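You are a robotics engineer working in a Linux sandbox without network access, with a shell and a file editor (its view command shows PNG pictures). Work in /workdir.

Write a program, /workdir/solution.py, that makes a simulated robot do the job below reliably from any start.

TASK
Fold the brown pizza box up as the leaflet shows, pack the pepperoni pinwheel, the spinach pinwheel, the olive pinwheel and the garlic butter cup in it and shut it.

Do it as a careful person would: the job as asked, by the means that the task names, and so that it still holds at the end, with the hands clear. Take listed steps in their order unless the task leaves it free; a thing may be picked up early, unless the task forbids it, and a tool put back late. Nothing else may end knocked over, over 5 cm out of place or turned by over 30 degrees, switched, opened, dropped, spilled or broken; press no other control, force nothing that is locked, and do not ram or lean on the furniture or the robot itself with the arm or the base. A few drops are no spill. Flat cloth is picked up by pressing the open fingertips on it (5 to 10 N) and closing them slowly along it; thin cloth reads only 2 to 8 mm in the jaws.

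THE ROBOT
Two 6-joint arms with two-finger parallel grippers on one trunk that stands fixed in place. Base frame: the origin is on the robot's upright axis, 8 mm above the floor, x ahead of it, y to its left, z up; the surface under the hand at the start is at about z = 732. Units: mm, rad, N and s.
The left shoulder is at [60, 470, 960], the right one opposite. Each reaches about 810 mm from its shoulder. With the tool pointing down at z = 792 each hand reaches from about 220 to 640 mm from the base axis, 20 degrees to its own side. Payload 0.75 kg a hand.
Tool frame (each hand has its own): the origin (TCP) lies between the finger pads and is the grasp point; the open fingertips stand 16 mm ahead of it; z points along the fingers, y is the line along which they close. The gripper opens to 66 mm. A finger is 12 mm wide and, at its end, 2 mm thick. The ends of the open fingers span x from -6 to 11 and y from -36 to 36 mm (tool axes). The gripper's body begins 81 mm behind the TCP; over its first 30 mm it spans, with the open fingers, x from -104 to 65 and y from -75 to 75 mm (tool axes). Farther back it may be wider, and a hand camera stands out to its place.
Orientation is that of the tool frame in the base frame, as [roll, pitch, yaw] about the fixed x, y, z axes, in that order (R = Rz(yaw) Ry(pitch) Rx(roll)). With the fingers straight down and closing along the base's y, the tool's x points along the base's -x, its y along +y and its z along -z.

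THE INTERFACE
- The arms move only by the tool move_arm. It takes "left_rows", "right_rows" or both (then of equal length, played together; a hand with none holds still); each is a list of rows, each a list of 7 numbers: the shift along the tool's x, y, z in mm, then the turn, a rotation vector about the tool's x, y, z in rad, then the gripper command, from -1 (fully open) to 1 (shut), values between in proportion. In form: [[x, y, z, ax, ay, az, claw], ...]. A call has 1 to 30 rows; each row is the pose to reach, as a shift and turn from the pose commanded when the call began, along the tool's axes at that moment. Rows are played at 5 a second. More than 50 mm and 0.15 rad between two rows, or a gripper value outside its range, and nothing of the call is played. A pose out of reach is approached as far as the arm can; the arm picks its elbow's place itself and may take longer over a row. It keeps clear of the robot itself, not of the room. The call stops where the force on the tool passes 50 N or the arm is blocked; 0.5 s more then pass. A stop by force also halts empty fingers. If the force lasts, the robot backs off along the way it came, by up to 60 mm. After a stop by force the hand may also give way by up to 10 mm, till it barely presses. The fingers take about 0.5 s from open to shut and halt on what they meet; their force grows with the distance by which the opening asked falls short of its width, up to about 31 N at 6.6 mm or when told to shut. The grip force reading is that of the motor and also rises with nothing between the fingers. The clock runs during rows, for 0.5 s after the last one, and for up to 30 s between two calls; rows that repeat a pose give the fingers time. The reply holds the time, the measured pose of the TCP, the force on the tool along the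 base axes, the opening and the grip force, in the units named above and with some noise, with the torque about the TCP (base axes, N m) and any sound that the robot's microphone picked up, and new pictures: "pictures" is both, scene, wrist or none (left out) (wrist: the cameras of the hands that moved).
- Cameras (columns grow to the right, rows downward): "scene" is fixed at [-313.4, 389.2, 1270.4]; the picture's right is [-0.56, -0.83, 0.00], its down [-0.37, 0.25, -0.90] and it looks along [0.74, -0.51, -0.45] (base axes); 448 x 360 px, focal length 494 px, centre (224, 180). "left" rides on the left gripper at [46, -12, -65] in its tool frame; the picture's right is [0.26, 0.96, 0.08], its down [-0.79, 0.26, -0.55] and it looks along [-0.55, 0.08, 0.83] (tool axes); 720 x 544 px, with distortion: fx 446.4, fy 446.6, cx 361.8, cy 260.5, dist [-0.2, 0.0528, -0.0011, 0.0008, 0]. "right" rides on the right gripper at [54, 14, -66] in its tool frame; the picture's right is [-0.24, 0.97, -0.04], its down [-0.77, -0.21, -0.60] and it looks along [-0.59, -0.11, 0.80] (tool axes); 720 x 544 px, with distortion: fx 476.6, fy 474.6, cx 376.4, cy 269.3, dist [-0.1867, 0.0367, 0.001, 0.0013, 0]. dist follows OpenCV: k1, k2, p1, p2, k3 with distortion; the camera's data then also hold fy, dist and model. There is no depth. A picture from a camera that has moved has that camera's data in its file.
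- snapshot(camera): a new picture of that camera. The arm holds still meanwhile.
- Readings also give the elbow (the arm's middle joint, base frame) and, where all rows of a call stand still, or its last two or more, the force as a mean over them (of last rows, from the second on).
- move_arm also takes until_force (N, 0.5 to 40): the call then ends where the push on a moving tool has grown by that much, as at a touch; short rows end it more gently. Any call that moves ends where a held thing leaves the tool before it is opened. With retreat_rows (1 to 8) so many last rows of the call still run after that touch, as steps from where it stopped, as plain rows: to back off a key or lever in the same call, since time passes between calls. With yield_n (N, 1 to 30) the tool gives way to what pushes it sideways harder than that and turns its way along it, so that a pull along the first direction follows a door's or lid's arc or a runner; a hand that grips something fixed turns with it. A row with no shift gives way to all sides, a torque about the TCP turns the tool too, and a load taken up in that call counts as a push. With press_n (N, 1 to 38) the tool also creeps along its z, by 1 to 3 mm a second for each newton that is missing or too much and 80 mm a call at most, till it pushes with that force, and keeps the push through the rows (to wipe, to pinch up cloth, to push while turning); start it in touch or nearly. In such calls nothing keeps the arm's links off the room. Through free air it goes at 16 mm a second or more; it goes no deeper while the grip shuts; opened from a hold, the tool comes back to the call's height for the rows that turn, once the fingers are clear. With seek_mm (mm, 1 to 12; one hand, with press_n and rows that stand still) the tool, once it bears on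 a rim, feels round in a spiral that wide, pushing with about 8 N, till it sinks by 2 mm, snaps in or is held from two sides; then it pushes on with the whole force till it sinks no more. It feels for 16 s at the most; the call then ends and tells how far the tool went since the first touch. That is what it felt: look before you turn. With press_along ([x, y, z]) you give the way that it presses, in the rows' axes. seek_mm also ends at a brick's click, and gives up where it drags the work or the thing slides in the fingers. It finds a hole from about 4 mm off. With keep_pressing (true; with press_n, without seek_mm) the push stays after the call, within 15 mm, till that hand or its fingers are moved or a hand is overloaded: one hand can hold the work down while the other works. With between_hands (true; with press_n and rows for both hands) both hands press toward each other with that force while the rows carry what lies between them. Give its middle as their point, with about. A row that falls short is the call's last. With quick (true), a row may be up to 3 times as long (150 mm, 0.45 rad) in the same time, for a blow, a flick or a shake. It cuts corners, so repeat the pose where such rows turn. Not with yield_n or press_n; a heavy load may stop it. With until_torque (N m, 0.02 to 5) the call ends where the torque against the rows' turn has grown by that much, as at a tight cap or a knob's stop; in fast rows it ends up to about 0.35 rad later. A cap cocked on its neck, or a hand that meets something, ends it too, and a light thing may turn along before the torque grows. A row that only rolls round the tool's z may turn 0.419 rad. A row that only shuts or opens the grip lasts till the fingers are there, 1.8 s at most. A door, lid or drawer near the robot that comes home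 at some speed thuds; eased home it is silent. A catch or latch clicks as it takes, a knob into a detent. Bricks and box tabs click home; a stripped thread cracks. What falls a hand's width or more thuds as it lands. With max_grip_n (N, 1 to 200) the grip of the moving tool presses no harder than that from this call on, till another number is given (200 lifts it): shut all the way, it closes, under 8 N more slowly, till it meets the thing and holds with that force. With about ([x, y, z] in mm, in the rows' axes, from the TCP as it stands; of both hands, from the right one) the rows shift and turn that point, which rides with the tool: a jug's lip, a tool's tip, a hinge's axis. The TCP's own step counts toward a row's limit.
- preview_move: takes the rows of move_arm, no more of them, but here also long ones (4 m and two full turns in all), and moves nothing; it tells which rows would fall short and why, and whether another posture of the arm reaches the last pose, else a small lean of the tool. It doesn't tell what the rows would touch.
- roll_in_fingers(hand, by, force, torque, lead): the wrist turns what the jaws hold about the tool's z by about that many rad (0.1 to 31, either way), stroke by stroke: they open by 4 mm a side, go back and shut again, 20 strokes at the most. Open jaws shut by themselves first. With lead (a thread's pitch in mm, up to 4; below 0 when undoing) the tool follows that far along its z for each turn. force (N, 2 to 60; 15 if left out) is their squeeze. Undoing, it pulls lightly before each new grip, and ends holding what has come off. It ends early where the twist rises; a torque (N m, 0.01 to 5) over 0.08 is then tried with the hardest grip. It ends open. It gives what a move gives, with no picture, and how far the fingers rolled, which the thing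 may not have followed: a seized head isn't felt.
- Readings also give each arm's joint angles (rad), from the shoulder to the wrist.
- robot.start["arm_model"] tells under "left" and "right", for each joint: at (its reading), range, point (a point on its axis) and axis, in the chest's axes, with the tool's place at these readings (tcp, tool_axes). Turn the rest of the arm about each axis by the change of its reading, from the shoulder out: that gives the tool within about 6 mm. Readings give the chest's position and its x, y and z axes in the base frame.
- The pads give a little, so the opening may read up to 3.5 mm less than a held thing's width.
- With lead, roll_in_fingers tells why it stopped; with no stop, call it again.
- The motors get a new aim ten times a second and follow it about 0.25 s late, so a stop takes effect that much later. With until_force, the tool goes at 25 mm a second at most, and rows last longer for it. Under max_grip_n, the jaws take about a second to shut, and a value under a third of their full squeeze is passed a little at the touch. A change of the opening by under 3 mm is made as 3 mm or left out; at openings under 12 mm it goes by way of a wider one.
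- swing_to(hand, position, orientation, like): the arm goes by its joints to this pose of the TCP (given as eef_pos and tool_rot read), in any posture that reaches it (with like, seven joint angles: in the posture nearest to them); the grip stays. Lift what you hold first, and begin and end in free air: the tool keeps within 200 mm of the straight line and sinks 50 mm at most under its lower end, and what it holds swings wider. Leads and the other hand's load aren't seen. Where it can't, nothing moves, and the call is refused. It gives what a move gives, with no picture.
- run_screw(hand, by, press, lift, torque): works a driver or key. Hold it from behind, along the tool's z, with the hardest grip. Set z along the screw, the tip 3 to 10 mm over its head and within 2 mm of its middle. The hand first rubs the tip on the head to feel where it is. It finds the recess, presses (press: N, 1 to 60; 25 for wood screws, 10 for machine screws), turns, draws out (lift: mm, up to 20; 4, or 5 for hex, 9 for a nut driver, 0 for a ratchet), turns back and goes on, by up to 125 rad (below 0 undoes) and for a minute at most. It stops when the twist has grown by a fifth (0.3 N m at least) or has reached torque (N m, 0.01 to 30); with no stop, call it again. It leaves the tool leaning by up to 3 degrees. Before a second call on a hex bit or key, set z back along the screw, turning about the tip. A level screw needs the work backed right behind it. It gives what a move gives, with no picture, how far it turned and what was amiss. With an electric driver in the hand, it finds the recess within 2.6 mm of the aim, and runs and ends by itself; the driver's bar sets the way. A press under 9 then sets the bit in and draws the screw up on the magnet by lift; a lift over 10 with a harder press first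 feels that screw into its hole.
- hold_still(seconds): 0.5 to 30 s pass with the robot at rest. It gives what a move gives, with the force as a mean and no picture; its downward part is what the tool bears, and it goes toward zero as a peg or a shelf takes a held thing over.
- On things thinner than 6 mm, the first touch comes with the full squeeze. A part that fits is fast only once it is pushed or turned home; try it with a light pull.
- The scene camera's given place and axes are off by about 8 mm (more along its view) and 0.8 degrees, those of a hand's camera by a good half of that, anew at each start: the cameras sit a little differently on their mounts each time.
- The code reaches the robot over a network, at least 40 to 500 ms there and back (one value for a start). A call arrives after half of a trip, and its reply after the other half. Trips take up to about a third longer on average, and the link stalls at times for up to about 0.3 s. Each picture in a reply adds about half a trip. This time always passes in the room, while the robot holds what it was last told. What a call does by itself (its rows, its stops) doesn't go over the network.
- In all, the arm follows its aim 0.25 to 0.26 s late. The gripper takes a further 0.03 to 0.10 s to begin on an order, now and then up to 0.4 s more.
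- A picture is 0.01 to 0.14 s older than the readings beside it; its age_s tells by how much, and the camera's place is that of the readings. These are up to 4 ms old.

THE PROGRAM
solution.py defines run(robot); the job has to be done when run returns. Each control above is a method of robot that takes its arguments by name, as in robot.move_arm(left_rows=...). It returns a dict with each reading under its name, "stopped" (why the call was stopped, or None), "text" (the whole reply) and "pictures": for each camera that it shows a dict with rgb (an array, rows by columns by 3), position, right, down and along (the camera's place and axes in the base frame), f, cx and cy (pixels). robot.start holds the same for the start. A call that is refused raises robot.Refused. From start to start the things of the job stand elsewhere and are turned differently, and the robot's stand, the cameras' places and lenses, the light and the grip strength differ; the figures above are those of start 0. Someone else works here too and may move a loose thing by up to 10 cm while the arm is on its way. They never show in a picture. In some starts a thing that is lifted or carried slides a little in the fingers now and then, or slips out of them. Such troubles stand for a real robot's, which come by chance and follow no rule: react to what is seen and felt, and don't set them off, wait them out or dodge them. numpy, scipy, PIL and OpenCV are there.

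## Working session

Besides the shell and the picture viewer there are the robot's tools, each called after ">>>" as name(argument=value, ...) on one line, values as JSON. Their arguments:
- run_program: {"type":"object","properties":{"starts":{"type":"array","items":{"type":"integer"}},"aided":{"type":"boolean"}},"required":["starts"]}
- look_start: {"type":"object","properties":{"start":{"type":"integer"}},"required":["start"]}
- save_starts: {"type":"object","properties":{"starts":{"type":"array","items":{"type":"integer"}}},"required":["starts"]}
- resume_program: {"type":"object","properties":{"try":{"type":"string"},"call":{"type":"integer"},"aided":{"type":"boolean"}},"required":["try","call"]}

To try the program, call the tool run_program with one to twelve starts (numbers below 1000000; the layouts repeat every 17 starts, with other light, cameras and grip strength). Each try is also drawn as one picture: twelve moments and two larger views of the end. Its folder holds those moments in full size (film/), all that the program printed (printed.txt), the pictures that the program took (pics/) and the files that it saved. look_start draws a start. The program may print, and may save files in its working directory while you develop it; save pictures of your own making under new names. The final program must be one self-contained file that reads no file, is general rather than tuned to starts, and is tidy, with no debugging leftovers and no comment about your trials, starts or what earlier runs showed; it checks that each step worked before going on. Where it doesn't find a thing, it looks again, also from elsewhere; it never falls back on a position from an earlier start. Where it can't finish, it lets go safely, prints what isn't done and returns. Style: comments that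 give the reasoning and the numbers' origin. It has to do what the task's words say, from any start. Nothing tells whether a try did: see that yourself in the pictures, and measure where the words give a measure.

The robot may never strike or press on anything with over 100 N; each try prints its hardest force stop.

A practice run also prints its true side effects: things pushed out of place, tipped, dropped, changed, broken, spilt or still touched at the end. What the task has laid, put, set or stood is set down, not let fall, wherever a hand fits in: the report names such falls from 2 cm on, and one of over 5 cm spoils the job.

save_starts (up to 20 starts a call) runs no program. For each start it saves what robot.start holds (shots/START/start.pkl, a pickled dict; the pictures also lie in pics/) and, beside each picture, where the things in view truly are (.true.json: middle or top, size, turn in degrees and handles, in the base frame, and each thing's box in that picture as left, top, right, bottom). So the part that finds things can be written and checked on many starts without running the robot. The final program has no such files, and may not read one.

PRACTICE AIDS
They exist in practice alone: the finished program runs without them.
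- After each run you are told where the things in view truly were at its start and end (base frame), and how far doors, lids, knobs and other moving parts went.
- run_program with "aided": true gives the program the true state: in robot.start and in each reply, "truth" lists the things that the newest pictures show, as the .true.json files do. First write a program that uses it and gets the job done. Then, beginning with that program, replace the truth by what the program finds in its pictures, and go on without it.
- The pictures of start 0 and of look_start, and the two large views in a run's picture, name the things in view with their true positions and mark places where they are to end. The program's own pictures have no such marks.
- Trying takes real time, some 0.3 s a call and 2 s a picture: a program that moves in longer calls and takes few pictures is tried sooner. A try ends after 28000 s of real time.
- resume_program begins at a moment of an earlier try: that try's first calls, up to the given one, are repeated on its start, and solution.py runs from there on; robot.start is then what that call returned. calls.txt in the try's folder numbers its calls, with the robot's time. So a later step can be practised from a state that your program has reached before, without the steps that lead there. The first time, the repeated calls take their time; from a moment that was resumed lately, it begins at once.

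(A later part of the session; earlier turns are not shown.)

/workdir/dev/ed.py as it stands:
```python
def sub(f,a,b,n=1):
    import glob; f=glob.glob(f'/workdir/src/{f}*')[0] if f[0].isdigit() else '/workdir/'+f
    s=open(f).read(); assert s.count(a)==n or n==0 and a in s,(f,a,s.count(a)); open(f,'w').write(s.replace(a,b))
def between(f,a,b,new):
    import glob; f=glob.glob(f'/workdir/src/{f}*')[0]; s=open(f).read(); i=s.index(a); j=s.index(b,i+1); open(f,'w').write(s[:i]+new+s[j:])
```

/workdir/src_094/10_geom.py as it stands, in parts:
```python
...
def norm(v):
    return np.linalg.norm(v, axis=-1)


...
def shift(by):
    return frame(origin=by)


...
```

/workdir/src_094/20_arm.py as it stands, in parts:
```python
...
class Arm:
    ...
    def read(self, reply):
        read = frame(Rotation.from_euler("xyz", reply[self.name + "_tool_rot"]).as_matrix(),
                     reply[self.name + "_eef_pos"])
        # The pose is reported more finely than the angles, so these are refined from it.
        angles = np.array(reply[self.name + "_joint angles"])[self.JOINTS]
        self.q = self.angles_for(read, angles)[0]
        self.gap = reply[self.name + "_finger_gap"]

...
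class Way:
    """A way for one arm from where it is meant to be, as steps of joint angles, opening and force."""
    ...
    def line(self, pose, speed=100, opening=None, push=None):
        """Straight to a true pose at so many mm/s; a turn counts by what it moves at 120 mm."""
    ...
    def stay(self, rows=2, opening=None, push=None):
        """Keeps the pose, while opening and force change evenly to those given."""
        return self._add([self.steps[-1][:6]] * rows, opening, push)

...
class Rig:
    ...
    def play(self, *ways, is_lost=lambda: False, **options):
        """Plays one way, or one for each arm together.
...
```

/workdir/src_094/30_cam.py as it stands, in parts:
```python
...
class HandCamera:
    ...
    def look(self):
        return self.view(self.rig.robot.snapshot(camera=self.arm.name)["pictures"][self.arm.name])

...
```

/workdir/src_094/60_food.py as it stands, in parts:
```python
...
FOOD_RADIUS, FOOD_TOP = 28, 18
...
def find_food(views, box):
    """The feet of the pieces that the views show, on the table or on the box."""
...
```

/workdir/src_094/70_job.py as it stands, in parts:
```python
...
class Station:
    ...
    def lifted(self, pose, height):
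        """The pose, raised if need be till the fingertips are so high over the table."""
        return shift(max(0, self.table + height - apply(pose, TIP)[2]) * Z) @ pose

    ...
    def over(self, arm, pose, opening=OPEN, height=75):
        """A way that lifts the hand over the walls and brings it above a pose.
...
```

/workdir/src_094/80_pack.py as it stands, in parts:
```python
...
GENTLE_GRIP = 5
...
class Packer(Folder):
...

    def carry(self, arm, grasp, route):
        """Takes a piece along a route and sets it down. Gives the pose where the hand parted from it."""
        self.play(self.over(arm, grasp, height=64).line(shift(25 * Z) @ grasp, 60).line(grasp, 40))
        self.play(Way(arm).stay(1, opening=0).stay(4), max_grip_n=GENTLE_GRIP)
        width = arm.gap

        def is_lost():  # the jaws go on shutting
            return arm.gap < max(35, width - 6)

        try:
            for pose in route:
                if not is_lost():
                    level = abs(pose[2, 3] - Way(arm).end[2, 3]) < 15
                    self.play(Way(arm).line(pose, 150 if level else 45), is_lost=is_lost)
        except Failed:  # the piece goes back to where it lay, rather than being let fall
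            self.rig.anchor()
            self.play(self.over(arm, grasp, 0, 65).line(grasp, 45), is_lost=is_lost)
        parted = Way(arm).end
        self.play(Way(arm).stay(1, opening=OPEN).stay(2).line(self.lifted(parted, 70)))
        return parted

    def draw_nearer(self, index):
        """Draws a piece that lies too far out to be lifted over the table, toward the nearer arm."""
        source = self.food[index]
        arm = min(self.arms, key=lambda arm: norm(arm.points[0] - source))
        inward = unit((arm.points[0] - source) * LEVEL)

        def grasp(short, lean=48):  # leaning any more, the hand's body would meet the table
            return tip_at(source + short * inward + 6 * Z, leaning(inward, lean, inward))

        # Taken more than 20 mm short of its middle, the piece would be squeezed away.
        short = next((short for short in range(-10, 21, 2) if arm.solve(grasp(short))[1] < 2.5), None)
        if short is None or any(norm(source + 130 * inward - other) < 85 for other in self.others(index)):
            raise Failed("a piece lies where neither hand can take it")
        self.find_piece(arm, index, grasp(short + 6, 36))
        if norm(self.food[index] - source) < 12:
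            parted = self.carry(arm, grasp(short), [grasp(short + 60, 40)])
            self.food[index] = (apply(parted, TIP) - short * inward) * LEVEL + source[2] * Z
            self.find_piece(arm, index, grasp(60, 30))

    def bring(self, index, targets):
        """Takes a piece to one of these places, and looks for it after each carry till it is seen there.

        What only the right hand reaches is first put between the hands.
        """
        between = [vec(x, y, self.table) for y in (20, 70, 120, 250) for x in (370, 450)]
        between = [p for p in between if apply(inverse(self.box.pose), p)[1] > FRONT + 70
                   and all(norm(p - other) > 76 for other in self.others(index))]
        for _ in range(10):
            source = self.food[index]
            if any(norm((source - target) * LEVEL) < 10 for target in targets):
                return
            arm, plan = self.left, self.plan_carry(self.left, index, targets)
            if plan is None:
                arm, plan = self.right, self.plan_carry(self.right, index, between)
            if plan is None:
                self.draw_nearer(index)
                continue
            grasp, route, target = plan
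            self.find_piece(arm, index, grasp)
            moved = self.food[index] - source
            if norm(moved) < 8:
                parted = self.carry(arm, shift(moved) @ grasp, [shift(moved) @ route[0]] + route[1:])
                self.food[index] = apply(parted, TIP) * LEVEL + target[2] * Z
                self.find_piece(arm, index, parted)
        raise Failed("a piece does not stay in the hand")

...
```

View /workdir/v/sheet.png

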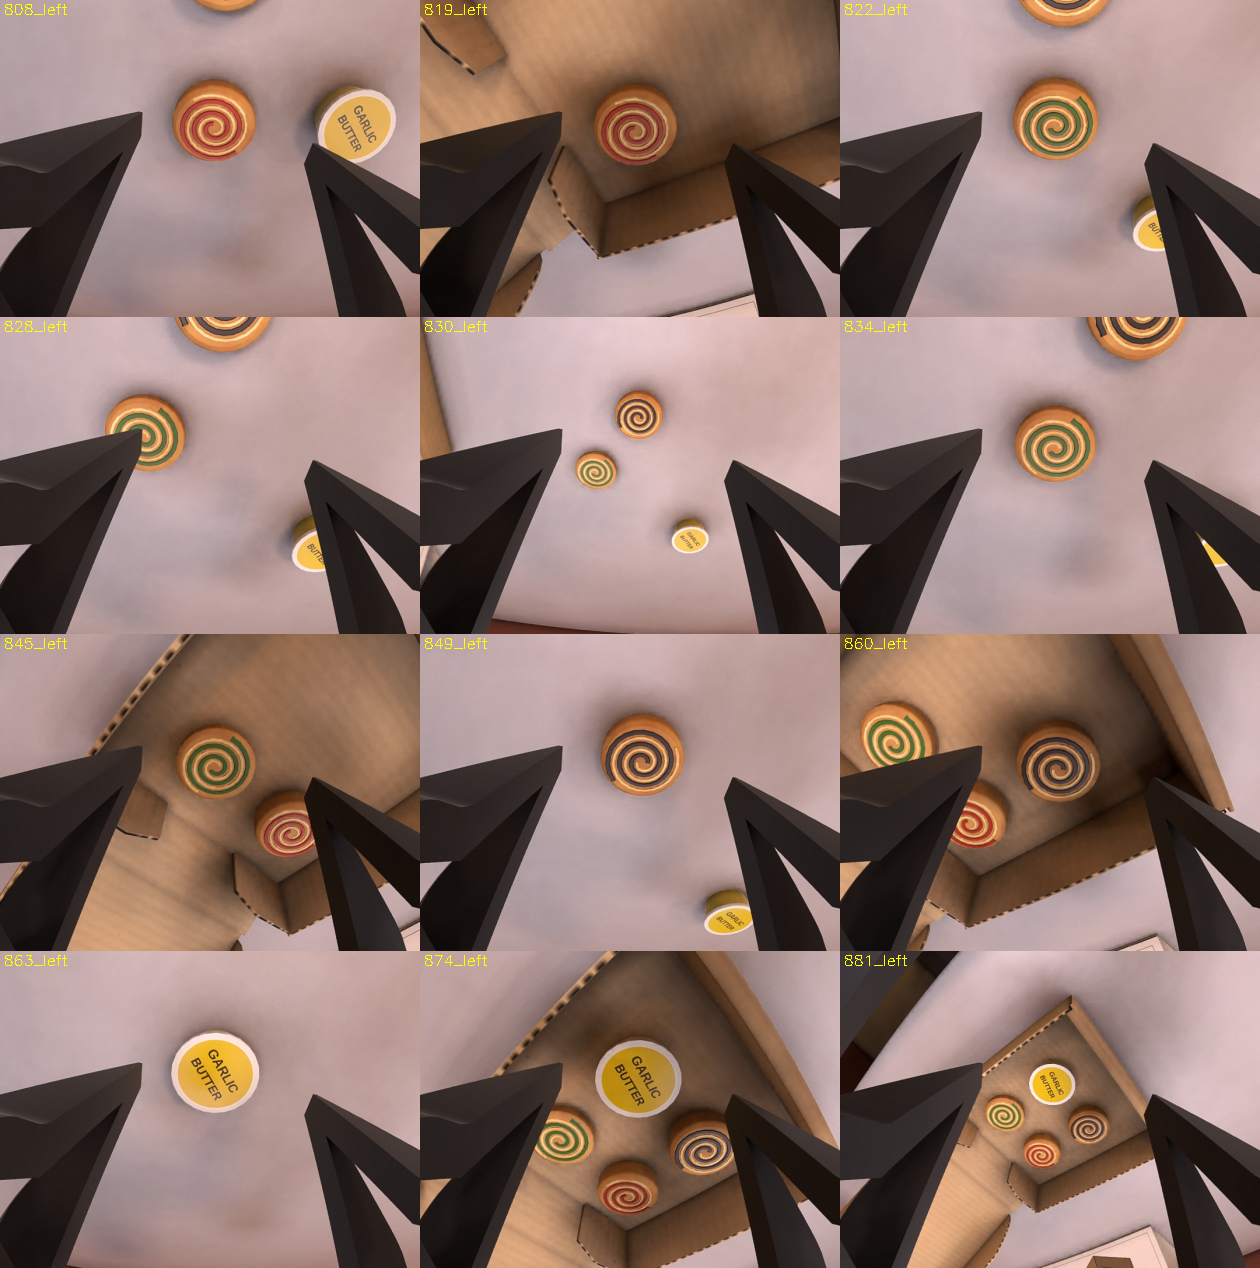

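```bash
cd /workdir; cat src/60_food.py src/30_cam.py src/70_job.py
```

```text
# --------------------------------------------------------------------------- seeing the food

# The pinwheels and the cup are 47 to 56 mm across and 19 to 23 mm high, with a rounded edge.
FOOD_RADIUS, FOOD_TOP = 28, 18


def compass(count):
    """So many level directions, evenly all round."""
    angles = np.arange(count) * 360 / count
    return np.column_stack([cos(angles), sin(angles), 0 * angles])


def roundness(view, feet):
    """How much like a warm, patterned, round thing each place on the table looks; NaN where out of sight."""
    outward, tops = compass(12), feet[:, None] + FOOD_TOP * Z
    # On the side toward the camera the outline is the thing's foot, elsewhere its top.
    beyond = tops + 33 * outward
    beyond[..., 2] -= FOOD_TOP * (dot(outward, beyond - view.pose[:3, 3]) < 0)
    crust = np.max([view.at(view.warmth, tops + radius * outward) for radius in (15, 18.5, 22)], 0)
    steps = np.clip((crust - view.at(view.warmth, beyond)) / 0.4, -1, 1)  # crust is that much warmer than table
    pattern = np.clip(view.at(view.busy, tops + 8 * outward) / BUSY, 0, 1)
    seen = np.isfinite(steps + pattern)
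    step, pattern = (np.where(seen, values, 0).sum(1) / np.maximum(seen.sum(1), 1) for values in (steps, pattern))
    return np.where(seen.sum(1) >= 9, step * (0.5 + 0.5 * pattern), np.nan)


def fit_round(view, image, foot):
    """Fits a circle to the far edge of a piece's top: its foot, its radius, and the share of the edge on it."""
    outward, radii, eye = compass(48), np.arange(11, 39, 0.5), view.pose[:3, 3]
    radius, share = 0, 0
    for _ in range(2):
        top = foot + FOOD_TOP * Z
        values = view.at(image, top + outward[:, None] * radii[:, None])
        # The spiral has edges too, but beyond the true edge the values do not rise again.
        beyond = np.fmax.accumulate(values[:, :4:-1], 1)[:, ::-1]
        offset, height = peak(np.nan_to_num(values[:, :-5] - beyond))
        usable = dot(outward, top + 30 * outward - eye) > -0.3 * norm((top - eye) * LEVEL)
        usable &= np.isfinite(values[:, 20:42]).all(1)
        if usable.sum() < 14:
            return foot, 0, 0
        reach, rays = (radii.mean() + offset / 2)[usable], outward[usable, :2]
        # Half a circle leaves the radius loose, so it is drawn weakly toward the usual one.
        fit = least_squares(lambda x: np.r_[norm(rays * reach[:, None] - x[:2]) - x[2], 0.2 * (x[2] - 24)],
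                            [0, 0, 24], loss="cauchy", f_scale=0.8)
        foot, radius = foot + (*fit.x[:2], 0), fit.x[2]
        share = np.mean((np.abs(fit.fun[:-1]) < 1) & (height[usable] > 0.15))
    return foot, radius, share


def find_food(views, box):
    """The feet of the pieces that the views show, on the table or on the box."""
    feet = np.mgrid[190:720:5, -330:560:5].reshape(2, -1).T  # the table before the robot and to its left
    feet = np.column_stack([feet, np.full(len(feet), box.pose[2, 3] - HALF_CARD)])
    feet[box.off_floor(feet) < 0, 2] += 2 * HALF_CARD
    looks = np.array([roundness(view, feet) for view in views])
    scores, found = np.nansum(looks, 0) / np.maximum(np.isfinite(looks).sum(0), 1), []
    for _ in range(16):
        best = scores.argmax()
        if scores[best] < 0.35:
            break
        # The drawings on the leaflet are brown too, but not round.
        # In the box the card behind a piece is about as warm as it, but darker.
        fits = [(*fit_round(view, image, feet[best]), view) for view, look in zip(views, looks[:, best])
                if look > 0.3 for image in (view.warmth, view.warmth + view.light)]
        fits = [(foot, view) for foot, radius, share, view in fits if share > 0.63 and 18 < radius < 31]
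        if fits:
            # From most nearly above, the piece's height matters least.
            foot = max(fits, key=lambda fit: unit(fit[1].pose[:3, 3] - fit[0])[2])[0]
            if all(norm(foot - other) > 35 for other in found):
                found.append(foot)
        scores[norm(feet - feet[best]) < (40 if fits else 15)] = 0
    return found


# --------------------------------------------------------------------------- cameras

BUSY = 0.05  # the change of log brightness per pixel on a pattern; plain card and table have far less


def sample(image, pixels, outside=0):
    """An image's values at (column, row) positions of any shape."""
    if not pixels.size:
        return np.zeros(pixels.shape[:-1] + image.shape[2:])
    return cv2.remap(image, np.asarray(pixels, np.float32).reshape(len(pixels), -1, 2), None, cv2.INTER_LINEAR,
                     borderValue=outside).reshape(pixels.shape[:-1] + image.shape[2:])


def peak(profiles):
    """For each row of odd length: the place of its maximum from the middle, to a fraction, and its height."""
    rows, index = np.arange(len(profiles)), profiles[:, 1:-1].argmax(1) + 1
    before, top, after = (profiles[rows, index + k] for k in (-1, 0, 1))
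    fraction = np.clip(0.5 * (before - after) / (before - 2 * top + after - 1e-9), -1, 1)
    return index + fraction - profiles.shape[1] // 2, top


def reported_pose(picture):
    axes = np.column_stack([picture["right"], picture["down"], picture["along"]])
    return frame(rot(rotvec(axes)), picture["position"])


class View:
    """One picture with its lens and the camera's pose."""

    def __init__(self, picture):
        self.focal = vec(picture["f"], picture.get("fy", picture["f"]))
        self.centre = vec(picture["cx"], picture["cy"])
        self.dist = np.array(picture.get("dist", np.zeros(5)), float)
        self.pose = reported_pose(picture)
        self.camera = self.q = self.gap = None  # for a hand's picture: its camera, joint angles and opening
        rgb = cv2.GaussianBlur(picture["rgb"].astype(np.float32), (0, 0), 0.8)
        logs = np.log(rgb + 8)
        self.bright = rgb.max(2)
        # Ratios of colours tell brown card from the table in any light and shade. Warmth does so on a grey
        # table and redness on a yellowish one; as tints both are scaled to step by about 1 at the card's edge.
        self.warmth = logs[..., 0] - logs[..., 2]
        redness = logs[..., 0] - 0.75 * logs[..., 1] - 0.25 * logs[..., 2]
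        self.tints = np.dstack([redness / 0.125, self.warmth / 0.27])
        self.light = logs.mean(2)
        self.busy = cv2.GaussianBlur(np.hypot(*np.gradient(self.light)), (0, 0), 2)
        # The robot is dark and grey; what it hides tells nothing. Thin dark lines are shadows.
        dark = np.uint8(255) * (self.bright < np.where(self.warmth < 0.25, 70, 45))
        self.dark = cv2.dilate(cv2.erode(dark, np.ones((9, 9))), np.ones((15, 15)))
        self.blind = self.dark.copy()

    def project(self, points, pose=None):
        """The pixels of points, by OpenCV's lens model."""
        local = apply(inverse(self.pose if pose is None else pose), points)
        x, y = (local[..., k] / np.maximum(local[..., 2], 1) for k in (0, 1))
        k1, k2, p1, p2 = self.dist[:4]
        r2 = np.minimum(x * x + y * y, 2.5)  # the lens model holds no farther out
        gain = 1 + k1 * r2 + k2 * r2 * r2
        bent = np.stack([x * gain + 2 * p1 * x * y + p2 * (r2 + 2 * x * x),
                         y * gain + 2 * p2 * x * y + p1 * (r2 + 2 * y * y)], -1)
        return np.clip(bent * self.focal + self.centre, -5000, 5000)

    def at(self, image, points):
        """A picture's values where points show in it; NaN where they do not."""
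        pixels = self.project(points)
        values = sample(image, pixels)
        values[sample(self.blind, pixels, 255) > 0] = np.nan
        return values

    def across(self, points, tangents, pose=None):
        """The pixels of points on edges, and the unit normals of those edges in the picture."""
        pixels = self.project(points, pose)
        along = unit(self.project(points + 0.2 * tangents, pose) - pixels)
        return pixels, np.column_stack([along[:, 1], -along[:, 0]])


def finger_outline(side, gap):
    """Points and tangents on the three edges that outline a fingertip for its camera (tool frame).

    The corners and slopes are measured in pictures of the fingers.
    """
    near, far = vec(8, gap / 2 + 0.15, 16.2), vec(-2, gap / 2 + 0.15, 16.2)
    edges = ((far + 36 * vec(-0.34, 0.09, -1), far, 14), (far, near, 8),
             (near + 2 * Y, near + 2 * Y + 30 * vec(0.22, 0.41, -1), 14))
    points = np.vstack([a + (b - a) * np.linspace(0.1, 0.9, count)[:, None] for a, b, count in edges])
    tangents = np.vstack([np.tile(unit(b - a), (count, 1)) for a, b, count in edges])
    return points * (1, side, 1), tangents * (1, side, 1) * side


def finger_hull(side, gap, step=10):
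    """The four corners of a finger's cross-section, every so many mm from its tip (tool frame)."""
    return np.array([(x, side * (gap / 2 + y), TIP[2] - back) for back in range(0, 61, step)
                     for x in (-2 - 0.34 * back - 0.5 * max(0, back - 40), 8 + 0.22 * back)
                     for y in (0.09 * back, 2 + 0.41 * back)])


class HandCamera:
    """A hand's camera and how it sits on the tool."""

    def __init__(self, rig, arm):
        self.rig, self.arm = rig, arm
        self.reported_mount = inverse(arm.read_pose(arm.q)) @ reported_pose(rig.reply["pictures"][arm.name])
        self.mount = self.reported_mount

    def view(self, picture):
        view = View(picture)
        view.camera, view.gap = self, self.arm.gap
        # The joint angles are kept, so that a later calibration can place the view anew.
        view.q = self.arm.angles_for(view.pose @ inverse(self.reported_mount), self.arm.q)[0]
        self.place(view)
        return view

    def place(self, view):
        """Gives a view the true pose of its camera and masks the fingers in it."""
        view.pose = self.arm.pose(view.q) @ self.mount
        view.blind[:] = 0
        for side in (1, -1):
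            corners = view.project(finger_hull(side, view.gap), self.mount).astype(np.int32)
            for first in range(0, len(corners) - 4, 4):
                cv2.fillConvexPoly(view.blind, cv2.convexHull(corners[first:first + 8]), 255)
        view.blind = np.maximum(cv2.dilate(view.blind, np.ones((11, 11))), view.dark)

    def look(self):
        return self.view(self.rig.robot.snapshot(camera=self.arm.name)["pictures"][self.arm.name])

    def vantage(self, target, roll=0, short=200, height=480):
        """The tool pose that looks at a point with the wrist so many mm short of it and above it."""
        shoulder = self.arm.points[0] * LEVEL
        out = (target - shoulder) * LEVEL
        # At such heights the arm can hold its wrist from 230 to 520 mm out from the shoulder.
        wrist = shoulder + unit(out) * np.clip(min(norm(out), 640) - short, 230, 520) + (target[2] + height) * Z
        wrist[0] = min(wrist[0], 470)  # short of the leaflet
        eye = wrist
        for _ in range(6):  # the camera's place depends on how the tool is turned, and the other way round
            along = unit(target - eye)
            axes = pointing(along, (shoulder - wrist) * LEVEL - 300 * Z) @ pointing(self.mount[:3, 2], X).T
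            axes = turn(along, roll) @ axes
            pose = frame(axes, wrist + WRIST_TO_TOOL * axes[:, 2])
            eye = apply(pose, self.mount[:3, 3])
        return pose

    def finger_edges(self, view):
        """Where the fingertips' outlines are in a picture: points, their pixels and the edges' normals."""
        found = []
        for side in (1, -1):
            points, tangents = finger_outline(side, view.gap)
            pixels, normals = view.across(points, tangents, self.mount)
            # The reported mount is off by up to 10 mm, which is 50 px at the fingertips.
            moved = pixels + np.mgrid[-56:57:2, -56:57:2].reshape(2, -1).T[:, None]
            contrast = sample(view.light, moved + 4 * normals) - sample(view.light, moved - 4 * normals)
            pixels = moved[np.clip(contrast, -0.5, 0.5).sum(1).argmax()]
            profiles = sample(view.bright, pixels[:, None] + normals[:, None] * np.arange(-12, 13)[:, None])
            offset, height = peak(profiles[:, 2:] - profiles[:, :-2])
            clear = height > 15
            found.append((points[clear], (pixels + normals * offset[:, None])[clear], normals[clear]))
        return [np.vstack(part) for part in zip(*found)]


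# --------------------------------------------------------------------------- looking and moving about

class Station:
    """The robot at the table: it knows where the box is, and how to get the hands there."""

    def __init__(self, robot):
        self.rig = Rig(robot)
        self.left, self.right = self.arms = [self.rig.arms[name] for name in HANDS]
        self.cameras = {arm: HandCamera(self.rig, arm) for arm in self.arms}
        self.play = self.rig.play
        self.box = Box(shift((380, -150, 742)))  # the middle of the area in which it is searched for
        self.surveys = []

    @property
    def table(self):
        return self.box.pose[2, 3] - HALF_CARD

    def other(self, arm):
        return self.left if arm is self.right else self.right

    def lifted(self, pose, height):
        """The pose, raised if need be till the fingertips are so high over the table."""
        return shift(max(0, self.table + height - apply(pose, TIP)[2]) * Z) @ pose

    def away(self, arm, pose=None):
        """A way up from the work and to a pose in free air; without one, to the arm's own side."""
        way = Way(arm).stay(2 if arm.push.any() else 1, push=0 * Z)
        corners = np.vstack([apply(self.box.panel(name), panel.corners) for name, panel in PANELS.items()])
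        near = corners[norm((corners - way.end[:3, 3]) * LEVEL) < 180, 2]  # the open lid may stand in the way
        raised = self.lifted(way.end, max(110, near.max(initial=0) + 40 - self.table))
        # It rises a little toward the shoulder, so that an arm at full stretch can do it too.
        way.line(shift(10 * unit((arm.points[0] - raised[:3, 3]) * LEVEL)) @ raised, 150)
        return way.swing(frame(pointing(-Z, -Y), (350, arm.side * 330, 930)) if pose is None else pose, OPEN)

    def over(self, arm, pose, opening=OPEN, height=75):
        """A way that lifts the hand over the walls and brings it above a pose.

        The arm follows a quarter of a second late, so it pauses at each corner.
        """
        way = Way(arm).stay(2 if arm.push.any() else 1, push=0 * Z)
        if norm(way.end[:3, 3] - pose[:3, 3]) < 20:
            height = 15
        above = self.lifted(pose, height)
        way.line(self.lifted(way.end, height)).stay(1)
        if np.abs(arm.solve(above)[0] - arm.aim).max() < 1:
            return way.line(above, 150, opening).stay(1)
        way.line(self.lifted(way.end, height + 30))  # a long swing by the joints dips in its middle
        return way.swing(shift(30 * Z) @ above, opening).stay(1).line(above)

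    def let_go(self):
        """After trouble: opens both hands, draws them back along their fingers and takes them away."""
        for _ in range(3):
            with suppress(Failed):
                self.rig.anchor()
                self.play(*(Way(arm).stay(3, max(arm.opening, min(arm.gap + 20, OPEN))) for arm in self.arms),
                          max_grip_n=FULL_GRIP)
                for arm in self.arms:
                    back = arm.pose() @ shift(-80 * Z)
                    if arm.reaches(back) and clear_of_bench(back):
                        self.play(Way(arm).line(back, 50))
                self.play(*(self.away(arm) for arm in self.arms))
                return

    def view_from(self, arm, *vantage):
        """A list of one view from a vantage, or of none if the arm cannot get there."""
        pose = self.cameras[arm].vantage(*vantage)
        if not arm.reaches(pose):
            return []
        self.play(self.away(arm, pose).stay(1))
        return [self.cameras[arm].look()]

    def survey_blank(self, height):
        """Looks at the flat blank with the wrists turned every way, and calibrates on all such views so far.

        Tells whether both hands then see it where it should be.
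        """
        views = []
        for arm in (self.right, self.left):
            self.play(self.away(self.other(arm), frame(pointing(-Z, -X), (330, -arm.side * 450, 960))))
            along = np.clip(apply(inverse(self.box.pose), arm.points[0])[1] / 5, -20, 100)  # toward its own end
            for roll, short, higher in ((-145, 120, 90), (-75, 40, 0), (0, -60, 60),
                                        (0, 200, 0), (75, 40, 0), (145, 200, 0)):
                views += self.view_from(arm, apply(self.box.pose, (0, along, 0)), roll, short, height + higher)
        self.surveys.append((Box(self.box.pose), views))
        calibrate(list(self.cameras.values()), self.surveys)
        self.box = Box(self.surveys[-1][0].pose)
        return all(borne_out([view for view in views if view.camera.arm is arm], self.box, points=300)
                   for arm in self.arms)

    def find_blank(self):
        """Finds the blank roughly in the first pictures; if closer views disagree, searches those instead."""
        pictures = self.rig.robot.start["pictures"]
        views = [View(pictures["scene"])] + [self.cameras[arm].view(pictures[arm.name]) for arm in self.arms]
        self.rig.anchor()
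        for _ in range(3):
            self.box = search(views, self.box, (160, 300), 32)
            if self.survey_blank(350):
                return
            views = self.surveys.pop()[1]
        raise Failed("no flat box is seen with its lid toward the right hand")

    def look(self, arms, creases=None, views=()):
        """Checks from where these hands are that the box is about as thought; if it is not, looks from above.

        `creases` gives the range of each crease whose angle is not known.
        """
        views = [*views, *(self.cameras[arm].look() for arm in arms)]
        box = fit_box(views, self.box, creases or {}, 3 if creases else 0)
        if box is None:
            held = any(arm.push.any() for arm in self.arms)
            self.look_from_above(creases, views if held else [])
        else:
            self.box = box

    def look_from_above(self, creases=None, views=()):
        """Finds the box anew with the free hands, from up to three sides.

        Unless a hand holds it, someone may have moved it by 100 mm.
        """
        free = [arm for arm in self.arms if not arm.push.any()]
        views, box = list(views), None
        for roll in (0, 70, -70):
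            for arm in free:
                views += self.view_from(arm, apply(self.box.pose, (0, 90 * arm.side - 60, 0)), roll)
            box = fit_box(views, self.box, creases or {}, 130 if len(free) == 2 else 14)
            if box is not None:
                break
        self.play(*(self.away(arm) for arm in free))
        if box is None:
            raise Failed("the box cannot be made out")
        self.box = box
```

```bash
cd /workdir && cat src/20_arm.py; cat dev/dev.py; sed -n 1,80p dev/dbg.py
```

```text
# --------------------------------------------------------------------------- arms

OPEN = 66.0  # the gripper's widest opening
FULL_GRIP = 200  # the max_grip_n that lifts the limit
ROWS_PER_S, ROWS_PER_CALL = 5, 30
WRIST_TO_TOOL = 200  # rounded, from the arm's model
TIP = vec(3, 0, 16.2)  # middle of the shut fingertips in the tool frame
# Points on the hand's rail, on its camera and on the housing opposite (tool frame).
HAND = np.array([point for block in (((-33, 33), (-75, 75), (-110, -81)), ((40, 65), (-26, 26), (-85, -58)),
                                     ((-104, -55), (-24, 24), (-135, -93)))
                 for point in itertools.product(*(np.linspace(*span, 3) for span in block))])
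BENCH_X, BENCH_Z = 175, 850  # the robot keeps its hands out of what is both nearer and lower than this


def clear_of_bench(pose):
    """Whether the robot will take a true pose, with a margin for the joints' offsets."""
    points = apply(pose, HAND)
    return not np.any((points[:, 0] < BENCH_X + 11) & (points[:, 2] < BENCH_Z + 8))


def kept_off_bench(command):
    """A command, shifted ahead if the robot would balk at it; a push can put it centimetres from the hand."""
    points = apply(command, HAND)
    low = np.clip((BENCH_Z + 16 - points[:, 2]) / 10, 0, 1)
    return shift(np.max(low * (BENCH_X + 5 - points[:, 0]), initial=0) * X) @ command


def tip_at(point, axes, side=0.0):
    """The tool pose that puts a fingertip, `side` mm along the tool's y, on a point."""
    return frame(axes, np.asarray(point, float) - axes @ (TIP + side * Y))


class Arm:
    """Kinematics of one arm, with the errors of its joints.

    Joint angles are always as the motors read them. `read_pose` is the pose that the robot
    would report for them, `pose` the true one, which differs by the joints' zero offsets.
    """

    JOINTS = [0, 1, 3, 4, 5, 6]  # the third of the seven readings is a dummy
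    # A joint stops short of its command by sag * load + direction * (drag + load_drag * |load|),
    # in rad, with the load of gravity in N m. These are fitted to command less reading in free air.
    SAG = vec(0, 3.2, 1.6, 12, 2.5, 0) / 1000
    DRAG = vec(2.8, 9, 5.3, 1.9, 4, 2) / 1000
    LOAD_DRAG = vec(0, 1.4, 0.5, 2.2, 0, 0) / 1000
    STIFFNESS = vec(150, 195, 300, 50, 120, 30)  # N m / rad, fitted to the force against a table

    def __init__(self, name, start):
        model, chest = start["arm_model"][name], np.array(start["chest position"])
        self.name, self.side = name, 1 if name == "left" else -1
        self.zero = np.array(model["at"])[self.JOINTS]
        self.range = np.array(model["range"])[self.JOINTS] + [0.01, -0.01]
        self.limits = self.range + [0.07, -0.07]  # for planning, with room for offsets and leads
        self.limits[1, 1] = self.range[1, 1]  # this one bounds the reach on the table
        self.limits[2, 0] = 0.3  # the elbow is straight at 0.2 rad
        self.limits[5] = self.range[5]  # the roll needs hardly any lead
        self.points = np.array(model["point"])[self.JOINTS] + chest
        self.axes = unit(np.array(model["axis"])[self.JOINTS])
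        self.tool = frame(rot(rotvec(np.array(model["tool_axes"]).T)), model["tcp"] + chest)
        self.offsets = np.zeros(6)
        self.read(start)
        self.command = self.read_pose(self.q)  # the pose that the robot was last told
        self.aim = self.q.copy()  # where the joints are meant to be
        self.heading = np.zeros(6)  # which way each joint went last, -1 to 1
        self.push = np.zeros(3)  # the force that the tool is meant to exert
        self.opening = OPEN

    def read(self, reply):
        read = frame(Rotation.from_euler("xyz", reply[self.name + "_tool_rot"]).as_matrix(),
                     reply[self.name + "_eef_pos"])
        # The pose is reported more finely than the angles, so these are refined from it.
        angles = np.array(reply[self.name + "_joint angles"])[self.JOINTS]
        self.q = self.angles_for(read, angles)[0]
        self.gap = reply[self.name + "_finger_gap"]

    def _chain(self, q):
        """The tool's pose, and each joint's point and axis."""
        axes, origin, points, directions = np.eye(3), np.zeros(3), [], []
        for point, axis, angle in zip(self.points, self.axes, q - self.zero):
            points.append(axes @ point + origin)
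            directions.append(axes @ axis)
            axes = axes @ rot(axis * angle)
            origin = points[-1] - axes @ point
        return frame(axes, origin) @ self.tool, np.array(points), np.array(directions)

    def read_pose(self, q):
        return self._chain(q)[0]

    def pose(self, q=None):
        return self.read_pose((self.q if q is None else q) + self.offsets)

    @property
    def lag(self):
        """From where the fingertips are to where they are meant to be."""
        return apply(self.pose(self.aim), TIP) - apply(self.pose(), TIP)

    @property
    def felt_height(self):
        """From where the table was expected to where a fingertip meets it; the cameras err by up to 5 mm."""
        return np.clip(-self.lag[2], -5, 5) * Z

    def angles_for(self, target, q, limited=False):
        """Damped least squares from q: the angles that give this `read_pose`, and by how many mm they miss it."""
        lever = WRIST_TO_TOOL  # weighs turns against shifts
        for _ in range(40):
            pose, points, axes = self._chain(q)
            error = np.r_[target[:3, 3] - pose[:3, 3], lever * rotvec(target[:3, :3] @ pose[:3, :3].T)]
            if norm(error) < 0.05:
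                break
            jacobian = np.vstack([np.cross(axes, pose[:3, 3] - points).T, lever * axes.T])
            step = np.linalg.solve(jacobian.T @ jacobian + 30 * np.eye(6), jacobian.T @ error)
            q = q + step / max(1, np.abs(step).max() / 0.4)
            if limited:
                q = np.clip(q, *self.limits.T + self.offsets)
        return q, norm(error)

    def solve(self, target, near=None):
        """Joint angles for a true pose, and by how many mm they miss it."""
        if near is not None:
            q, miss = self.angles_for(target, near + self.offsets, limited=True)
            return q - self.offsets, miss
        for roll in (0, 2, -2):  # elbow up and wrist bent down; the roll may lie either way round
            q, miss = self.solve(target, vec(0.7, 0.4, 1.2, 0, 1.2, roll))
            if miss < 0.1:
                break
        return q, miss

    def reaches(self, pose):
        return self.solve(pose)[1] < 0.1

    def lead(self, q, heading, push):
        """How far the command has to lie beyond q to get there and exert this force."""
        pose, points, axes = self._chain(q)
        # Upper arm, forearm and hand: the last joint that bears each, and estimates of its kg and its middle.
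        links = ((1, 0.8, 0.4 * points[1] + 0.6 * points[2]), (2, 0.75, 0.4 * points[2] + 0.6 * points[4]),
                 (5, 0.95, apply(pose, (15, 0, -125))))
        load = sum(9.81e-3 * mass * np.cross(axes, middle - points)[:, 2] * (np.arange(6) <= last)
                   for last, mass, middle in links)
        torque = np.cross(axes, apply(pose, TIP) - points) @ push / 1000
        return self.SAG * load + heading * (self.DRAG + self.LOAD_DRAG * np.abs(load)) + torque / self.STIFFNESS


class Way:
    """A way for one arm from where it is meant to be, as steps of joint angles, opening and force."""

    def __init__(self, arm):
        self.arm = arm
        self.steps = [np.r_[arm.aim, arm.opening, arm.push]]

    def _add(self, angles, opening, push):
        before = self.steps[-1][6:]
        after = np.r_[before[0] if opening is None else opening, before[1:] if push is None else push]
        self.steps += list(np.hstack([angles, np.linspace(before, after, len(angles) + 1)[1:]]))
        return self

    def _reach(self, pose, near):
        q, miss = self.arm.solve(pose, near)
        if miss > 3:
            raise Failed(f"the {self.arm.name} hand cannot reach {pose[:3, 3].round()}")
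        return q

    def line(self, pose, speed=100, opening=None, push=None):
        """Straight to a true pose at so many mm/s; a turn counts by what it moves at 120 mm."""
        q = self.steps[-1][:6]
        begin = self.arm.pose(q)
        move, spin = pose[:3, 3] - begin[:3, 3], rotvec(begin[:3, :3].T @ pose[:3, :3])
        count = int(max(norm(move), 120 * norm(spin)) * ROWS_PER_S / speed) + 1
        angles = []
        for part in np.arange(1, count + 1) / count:
            q = self._reach(frame(begin[:3, :3] @ rot(spin * part), begin[:3, 3] + move * part), q)
            angles.append(q)
        return self._add(angles, opening, push)

    def through(self, poses, push=None):
        """One row for each true pose, so that two hands can keep in step."""
        angles = [self.steps[-1][:6]]
        for pose in poses:
            angles.append(self._reach(pose, angles[-1]))
        return self._add(angles[1:], None, push)

    def swing(self, pose, opening=None):
        """By the joints to a true pose; for free air, where the wrist may have to unwind."""
        begin, end = self.steps[-1][:6], self._reach(pose, None)
        count = int(np.abs(end - begin).max() / 0.1) + 1
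        return self._add(np.linspace(begin, end, count + 1)[1:], opening, np.zeros(3))

    def stay(self, rows=2, opening=None, push=None):
        """Keeps the pose, while opening and force change evenly to those given."""
        return self._add([self.steps[-1][:6]] * rows, opening, push)

    def by(self, move, speed=100, opening=None, push=None):
        return self.line(shift(move) @ self.end, speed, opening, push)

    @property
    def end(self):
        return self.arm.pose(self.steps[-1][:6])


class Rig:
    """Plays ways on the robot and keeps the arms' readings."""

    def __init__(self, robot):
        self.robot = robot
        self.arms = {name: Arm(name, robot.start) for name in HANDS}
        self.reply = robot.start
        self.clicked = False  # nothing clicks in this job but the tabs

    def _call(self, control, **arguments):
        """Makes one call. Where the robot stopped since it thinks a held thing gone, this gives that row."""
        try:
            self.reply = control(**arguments)
        except self.robot.Refused as refusal:
            raise Failed(f"a move was refused: {refusal}") from None
        self.clicked |= "click" in self.reply["text"]
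        for arm in self.arms.values():
            arm.read(self.reply)
        stop = self.reply["stopped"] or ""
        if "left the tool" in stop:
            return int((re.findall(r"row (\d+)", stop) or [1])[0])
        if stop or "out of reach" in self.reply["text"]:
            raise Failed(stop or "a pose was out of reach")
        return None

    def _set_commands(self):
        """Rows count from a command that is never reported and that any stop changes, for both arms.

        A short absolute move makes it known again.
        """
        for _ in range(3):
            if not any([self._call(self.robot.swing_to, hand=arm.name, position=arm.command[:3, 3].tolist(),
                                   orientation=Rotation.from_matrix(arm.command[:3, :3]).as_euler("xyz").tolist(),
                                   like=np.insert(arm.q, 2, 0).tolist()) for arm in self.arms.values()]):
                return
        raise Failed("the arms keep stopping")

    def anchor(self):
        """Begins afresh from where the arms are, without any push."""
        for arm in self.arms.values():
            arm.command = shift(3 * Z) @ arm.read_pose(arm.q)  # a little higher, as the arm will sag
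        self._set_commands()
        for arm in self.arms.values():
            arm.aim, arm.push = arm.q.copy(), np.zeros(3)

    @staticmethod
    def _commands(way, length):
        """The commands, as joint angles and opening, that make the arm follow a way."""
        arm, steps = way.arm, way.steps + way.steps[-1:] * (length - len(way.steps))
        commands = [np.r_[arm.angles_for(arm.command, arm.aim)[0], arm.opening]]
        for before, step in zip(steps, steps[1:]):
            # Spreading a reversal over 4 mrad keeps the command from jumping when a joint hardly moves.
            arm.heading = np.clip(arm.heading + (step - before)[:6] / 0.002, -1, 1)
            angles = step[:6] + arm.lead(step[:6], arm.heading, step[7:])
            commands.append(np.r_[np.clip(angles, *arm.range.T), step[6]])
        arm.aim, arm.opening, arm.push = steps[-1][:6], steps[-1][6], steps[-1][7:]
        return np.array(commands)

    def play(self, *ways, is_lost=lambda: False, **options):
        """Plays one way, or one for each arm together.

        The robot also takes card that a finger slides off for a held thing that is gone, so after such
        a stop the rest is played, unless `is_lost` agrees.
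        """
        length = max(len(way.steps) for way in ways)
        commands = {way.arm: self._commands(way, length) for way in ways}
        rows = {arm: [] for arm in commands}
        for index in range(1, length):
            jumps = [inverse(arm.read_pose(c[index - 1, :6])) @ arm.read_pose(c[index, :6])
                     for arm, c in commands.items()]
            # A row may be 50 mm and 0.15 rad long.
            parts = 1 + int(max(max(norm(jump[:3, 3]) / 40, norm(rotvec(jump[:3, :3])) / 0.14) for jump in jumps))
            for arm, c in commands.items():
                rows[arm] += [(kept_off_bench(arm.read_pose(row[:6])), np.clip(row[6], 0, OPEN))
                              for row in np.linspace(c[index - 1], c[index], parts + 1)[1:]]
        while rows[ways[0].arm]:
            call = {}
            for arm in rows:
                back = inverse(arm.command)
                call[arm.name + "_rows"] = [
                    np.r_[(back @ pose)[:3, 3], rotvec((back @ pose)[:3, :3]), 1 - 2 * opening / OPEN].tolist()
                    for pose, opening in rows[arm][:ROWS_PER_CALL]]
            stopped_at = self._call(self.robot.move_arm, **call, **options)
            for arm in rows:
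                played = rows[arm][:stopped_at or ROWS_PER_CALL]
                arm.command, rows[arm] = played[-1][0], rows[arm][len(played):]
            if stopped_at and is_lost():
                self.anchor()
                return
            if stopped_at:
                self._set_commands()

    def wait(self, seconds):
        if self._call(self.robot.hold_still, seconds=seconds):
            self._set_commands()


import os,sys,traceback,base64,inspect,time
KEYS='begin clear centre fside nside ffe nfe fbe nbe front roll back fwing nwing flap open pack shut'.split()
def who(k=2,n=2): return '<'.join(f'{f.function}:{f.lineno}' for f in inspect.stack(0)[k:k+n])
_fit_box,_find_food=fit_box,find_food
def dump(views,**k):
    s=J; pickle.dump(dict(views=[(v.pic,v.pose,v.blind>0,v.camera.arm.name) for v in views],tpose=s.spy.tb and s.E@s.spy.tb.pose,tang=s.spy.tb and s.spy.tb.angles,seen=s.spy.tb and s.spy.tb.seen,T=s.spy.T,E=s.E,**k),open(f'w{s.spy.n+BASE:04d}_{k["tag"]}.pkl','wb'))
def fit_box(views,box,creases,reach):
    b=_fit_box(views,box,creases,reach); s=J; t=s.spy.tb
    dump(views,tag='box',pose0=box.pose,ang0=box.angles,creases=creases,reach=reach)
    if b is None: s.spy.say(f'L FAIL {who(3)}'); return b
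    sup=np.concatenate([Outline(v,b).support() for v in views]); o=f'L {who(3,1)} n{len(sup)} {sup.mean():.2f}'
    if t:
        d=inverse(s.E@t.pose)@b.pose; o+=f' e{np.r_[d[:2,3],np.degrees(rotvec(d[:3,:3])[2])]}'
        o+=''.join(f' {AB.get(k,k)}:{a:.0f}/{t.angles[k]:.0f}' for k,a in b.angles.items() if k in creases or k in t.seen and abs(a-t.angles[k])>4)
        print(f'[{s.spy.n+BASE}]',o)
    else: print(f'[{s.spy.n+BASE}]',o,b.pose[:2,3].round(),''.join(f' {AB.get(k,k)}:{b.angles[k]:.0f}' for k in creases))
    return b
def find_food(views,box):
    F=_find_food(views,box); s=J; dump(views[-3:],tag='food',pose0=box.pose,ang0=box.angles)
    T={k[:3]:apply(s.E,t['centre']) for k,t in s.spy.T.items() if 'pinw' in k or 'cup' in k}
    print(f'[{s.spy.n+BASE}] FOOD {len(views)}v',*[f'{f[:2].round()}'+(lambda k:f'{k}{(f-T[k])[:2]}' if k else '')(min(T,key=lambda k:norm(T[k]-f),default=None)) for f in F]); return F
_view=HandCamera.view
def view(self,pic): v=_view(self,pic); v.pic=pic; return v
HandCamera.view=view
class Dev(Job):
    """Logging and checkpoints."""
    def __init__(s,robot):
        global J; J=s
        s.spy=robot if type(robot).__name__=='MR' else Spy(robot)
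        if not all(h in s.spy.start['pictures'] for h in HANDS):
            s.spy.start=dict(s.spy.start,pictures={h:s.spy.snapshot(camera=h)['pictures'][h] for h in HANDS})
        super().__init__(s.spy); s.E=np.eye(4); s.play=s.lplay
    def lplay(s,*ways,**k):
        try: return s.rig.play(*ways,**k)
        finally:
            F=inverse(s.box.pose)
            s.spy.say(f'P {who(2,1)} '+' '.join(f"{a.name[0]}{apply(F@a.pose(),TIP).round()} d{apply(F@a.pose(),TIP)-apply(F@a.pose(a.aim),TIP)} F{np.array(s.rig.reply[a.name+'_force']).round()} g{a.gap:.1f}/{s.rig.reply[a.name+'_grasp_force']:.1f}" for a in (w.arm for w in ways)))
    def survey_blank(s,h):
        ok=super().survey_blank(h)
        if s.spy.tb: s.E=s.box.pose@inverse(s.spy.tb.pose)
        print('SURVEY',ok,s.box.pose[:3,3],s.spy.tb and (s.box.pose-s.spy.tb.pose)[:3,3],*[a.offsets*1000 for a in s.arms]); return ok
    def let_go(s):
        e=sys.exc_info(); print('TROUBLE',s.spy.n+BASE,e[1],[(f.name,f.lineno) for f in traceback.extract_tb(e[2])][:5])
        if NORETRY: raise RuntimeError
        super().let_go()
    def state(s): return dict(cal={a.name:(a.offsets,inverse(c.reported_mount)@c.mount,a.command,a.aim,a.heading,0,a.push,a.opening) for a,c in s.cameras.items()},box=(s.box.pose,s.box.angles),other={k:getattr(s,k) for k in ('E','food','outward','by_ends','has_room')})
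    def restore(s,st):
        for a,c in s.cameras.items(): a.offsets,m,a.command,a.aim,a.heading,a.trim,a.push,a.opening=st['cal'][a.name]; c.mount=c.reported_mount@m
        s.box=Box(st['box'][0]).folded(st['box'][1]); s.__dict__.update(st['other'])
        s.surveys=[(None,[])]; s.rig.clicked=s.box.angles['top']>85
        if s.box.angles['top']>85: s.box.angles.update({k:90 for k in PANELS if k.endswith(("side","front ear","front","top","inner"))})
def run(robot):
    try:
        global BASE,STEPS
        if STATE: _,BASE,k,state=min(STATE,key=lambda s:abs(s[0]-robot.start['clock'])); STEPS=[s for s in STEPS if s not in KEYS or k not in KEYS or KEYS.index(s)>KEYS.index(k)]
        j=Dev(robot); S=dict(zip(KEYS,j.steps()))
        if STATE: j.restore(pickle.loads(base64.b64decode(state)))
        for st in STEPS:
            print('STEP',st,'call',j.spy.n+BASE)
            if st in S: j.attempt(*S[st][1:])
            else: globals()[st](j)
            j.spy.snapshot(camera='scene'); j.rig.wait(.5); j.spy.say('DONE '+st)
            pickle.dump((j.spy.n+BASE,j.state()),open(f'after_{st}.pkl','wb'))
        j.spy.say('END')
    except Exception: print('CRASH',traceback.format_exc()[-1500:])
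    print(' '*3500)
import pickle, zlib
np.set_printoptions(precision=1, suppress=True, linewidth=200)
TN={'left side':'far side','right side':'near side','left front ear':'far front ear','right front ear':'near front ear','left back ear':'far back ear','right back ear':'near back ear','front wall':'front','wall top':'top','inner wall':'inner','back wall':'back','lid':'lid','left lid wing':'far wing','right lid wing':'near wing','lid flap':'flap'}
AB={'far side':'fS','near side':'nS','far front ear':'fFE','near front ear':'nFE','far back ear':'fBE','near back ear':'nBE','far wing':'fW','near wing':'nW'}
def true_box(truth, prev=None):
    T={t['name']:t for t in truth}; ang=dict(prev.angles) if prev else dict.fromkeys(PANELS,0.)
    for a,b in TN.items():
        if 'brown pizza box '+a in T: ang[b]=T['brown pizza box '+a]['now']
    if 'brown pizza box' in T:
        b=T['brown pizza box']; pose=frame(turn(Z,b['yaw']-180),b['centre']); tilt=b['tilt']
    else: pose=prev.pose if prev else np.eye(4); tilt=-1
    if tilt==0:
        b0=Box(np.eye(4),ang); P=[np.zeros(3)]; Q=[b['centre']]
        for a,n in TN.items():
            t=T.get('brown pizza box '+a)
            if t and PANELS[n].parent=='floor': P.append(PANELS[n].point); Q.append(t['pivot'])
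            elif t and n in('top','inner','lid','flap') and abs(ang['front' if n in('top','inner') else 'back'])<1: P.append(apply(b0.panel(n),PANELS[n].point)); Q.append(t['pivot'])
        r=least_squares(lambda x:np.r_[(apply(pose@nudge(np.r_[x[:3],0,0,x[3]]),P)-Q).ravel(),x[3]*.06],np.zeros(4)).x; pose=pose@nudge(np.r_[r[:3],0,0,r[3]])
    B=Box(pose,ang); B.tilt=tilt; B.seen=[b for a,b in TN.items() if 'brown pizza box '+a in T]
    return B
class Spy:
    """Wraps the robot: logs every reply, keeps the truth."""
    def __init__(s, robot):
        s.r=robot; s.start=robot.start; s.Refused=robot.Refused; s.n=0; s.log=[]; s.tb=None; s.T={}; s.last=robot.start; s.note('start',{},robot.start); s.n=0
    def note(s,name,kw,o):
        s.n+=1
        if o.get('truth'): s.tb=true_box(o['truth'],s.tb); s.truth=o['truth']; s.T.update({t['name']:t for t in s.truth})
        if 'clock' in o: s.last=o
        odd=[l for l in o['text'].split('\n') if not l.startswith(('left_','right_','chest','clock','left joints','right joints','taken','pictures','stops so far'))]
        if odd: print('   #',s.n+BASE,odd)
    def __getattr__(s,name):
        def f(**kw):
            o=getattr(s.r,name)(**kw); s.note(name,kw,o); return o
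        return f
    def say(s,tag=''):
        b=s.tb
        if b is None: print(f'[{s.n+BASE} {s.last["clock"]:.0f}s] {tag}'); return
        print(f'[{s.n+BASE} {s.last["clock"]:.0f}s] {tag} |',*b.pose[:3,3].round().astype(int),'yaw %.0f'%np.degrees(rotvec(b.pose[:3,:3])[2]),f'tilt {b.tilt}' if b.tilt else '',' '.join(f'{AB.get(k,k)}{"=" if k in b.seen else "?"}{v:.0f}' for k,v in b.angles.items() if abs(v)>.7))
```

```bash
cd /workdir && cat > solution.py <<'E'
def run(robot):
    def say(tag, o):
        T = {t['name'][:5]: (t['centre'], t['size']) for t in o.get('truth', []) if 'spin' in t['name']}
        print(tag, o.get('clock'), o.get('left_eef_pos'), o.get('left_force'), T)
        return T.get('spina', [None])[0]
    first = say('snap', robot.snapshot(camera='left'))
    for row in [[-20, 0, 0]] + [[0, 0, 8]] * 5:
        now = say(row, robot.move_arm(left_rows=[row + [0, 0, 0, -1]], pictures='wrist'))
        if now != first:
            break
E
```

```text
(no output)
```

>>> resume_program(try="094_start226", call=758, aided=true)

```text
start 226: the simulator could not run this start; take another
```

```bash
cd /workdir && ls runs | tail -3; ls runs/095* 2>/dev/null; head -5 solution.py; free -m; df -h /workdir | tail -1; diff -rq src src_094; ps aux --sort=-%mem | head -5 | cut -c1-160
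```

```text
094_start225
094_start226
094_start227
def run(robot):
    def say(tag, o):
        T = {t['name'][:5]: (t['centre'], t['size']) for t in o.get('truth', []) if 'spin' in t['name']}
        print(tag, o.get('clock'), o.get('left_eef_pos'), o.get('left_force'), T)
        return T.get('spina', [None])[0]
               total        used        free      shared  buff/cache   available
Mem:            3984         327        3707          13         146        3657
Swap:              0           0           0
/dev/vda        252G   15G   67G  19% /
USER       PID %CPU %MEM    VSZ   RSS TTY      STAT START   TIME COMMAND
root         1  0.4  0.3  69292 15896 ?        S<Ll Jan04   7:18 /process_api --firecracker-init --addr 0.0.0.0:2024 --max-ws-buffer-size 32768 --block-local-co
agent    26422  0.0  0.1   7112  4240 ?        R    21:03   0:00 ps aux --sort=-%mem
agent      450  0.0  0.0   6504  4048 ?        Ss   Jan04   0:01 bash /dev/fd/3
```

```bash
cd /workdir && python3 - <<'E'
exec(open('/workdir/dev/ed.py').read())
sub('80','''    def carry(self, arm, grasp, route):
        """Takes a piece along a route and sets it down. Gives the pose where the hand parted from it."""
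        self.play(self.over(arm, grasp, height=64).line(shift(25 * Z) @ grasp, 60).line(grasp, 40))
        self.play(Way(arm).stay(1, opening=0).stay(4), max_grip_n=GENTLE_GRIP)
''','''    def straddle(self, arm, index, grasp):
        """Lowers the open fingers beside a piece, and tells whether it is still there.

        They stop for a look level with its top: on a piece that has been moved, a finger would then merely rest.
        """
        level = self.lifted(grasp, FOOD_TOP)
        self.play(self.over(arm, grasp, height=64).line(shift(12 * Z) @ level, 60).line(level, 30))
        is_there = any(norm(seen - self.food[index]) < 9 for seen in find_food([self.cameras[arm].look()], self.box))
        self.play(Way(arm).line(grasp, 40) if is_there else Way(arm).line(self.lifted(grasp, 70)))
        return is_there

    def carry(self, arm, index, grasp, route):
        """Takes a piece along a route and sets it down. Gives the pose where the hand parted from it."""
        if not self.straddle(arm, index, grasp):
            return grasp
        self.play(Way(arm).stay(1, opening=0).stay(4), max_grip_n=GENTLE_GRIP)
''')
sub('80','self.carry(arm, grasp(short), [','self.carry(arm, index, grasp(short), [')
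sub('80','self.carry(arm, shift(moved) @ grasp, [','self.carry(arm, index, shift(moved) @ grasp, [')
E
awk 'length>120' src/*.py; ./mk begin,clear
```

```text
(no output)
```

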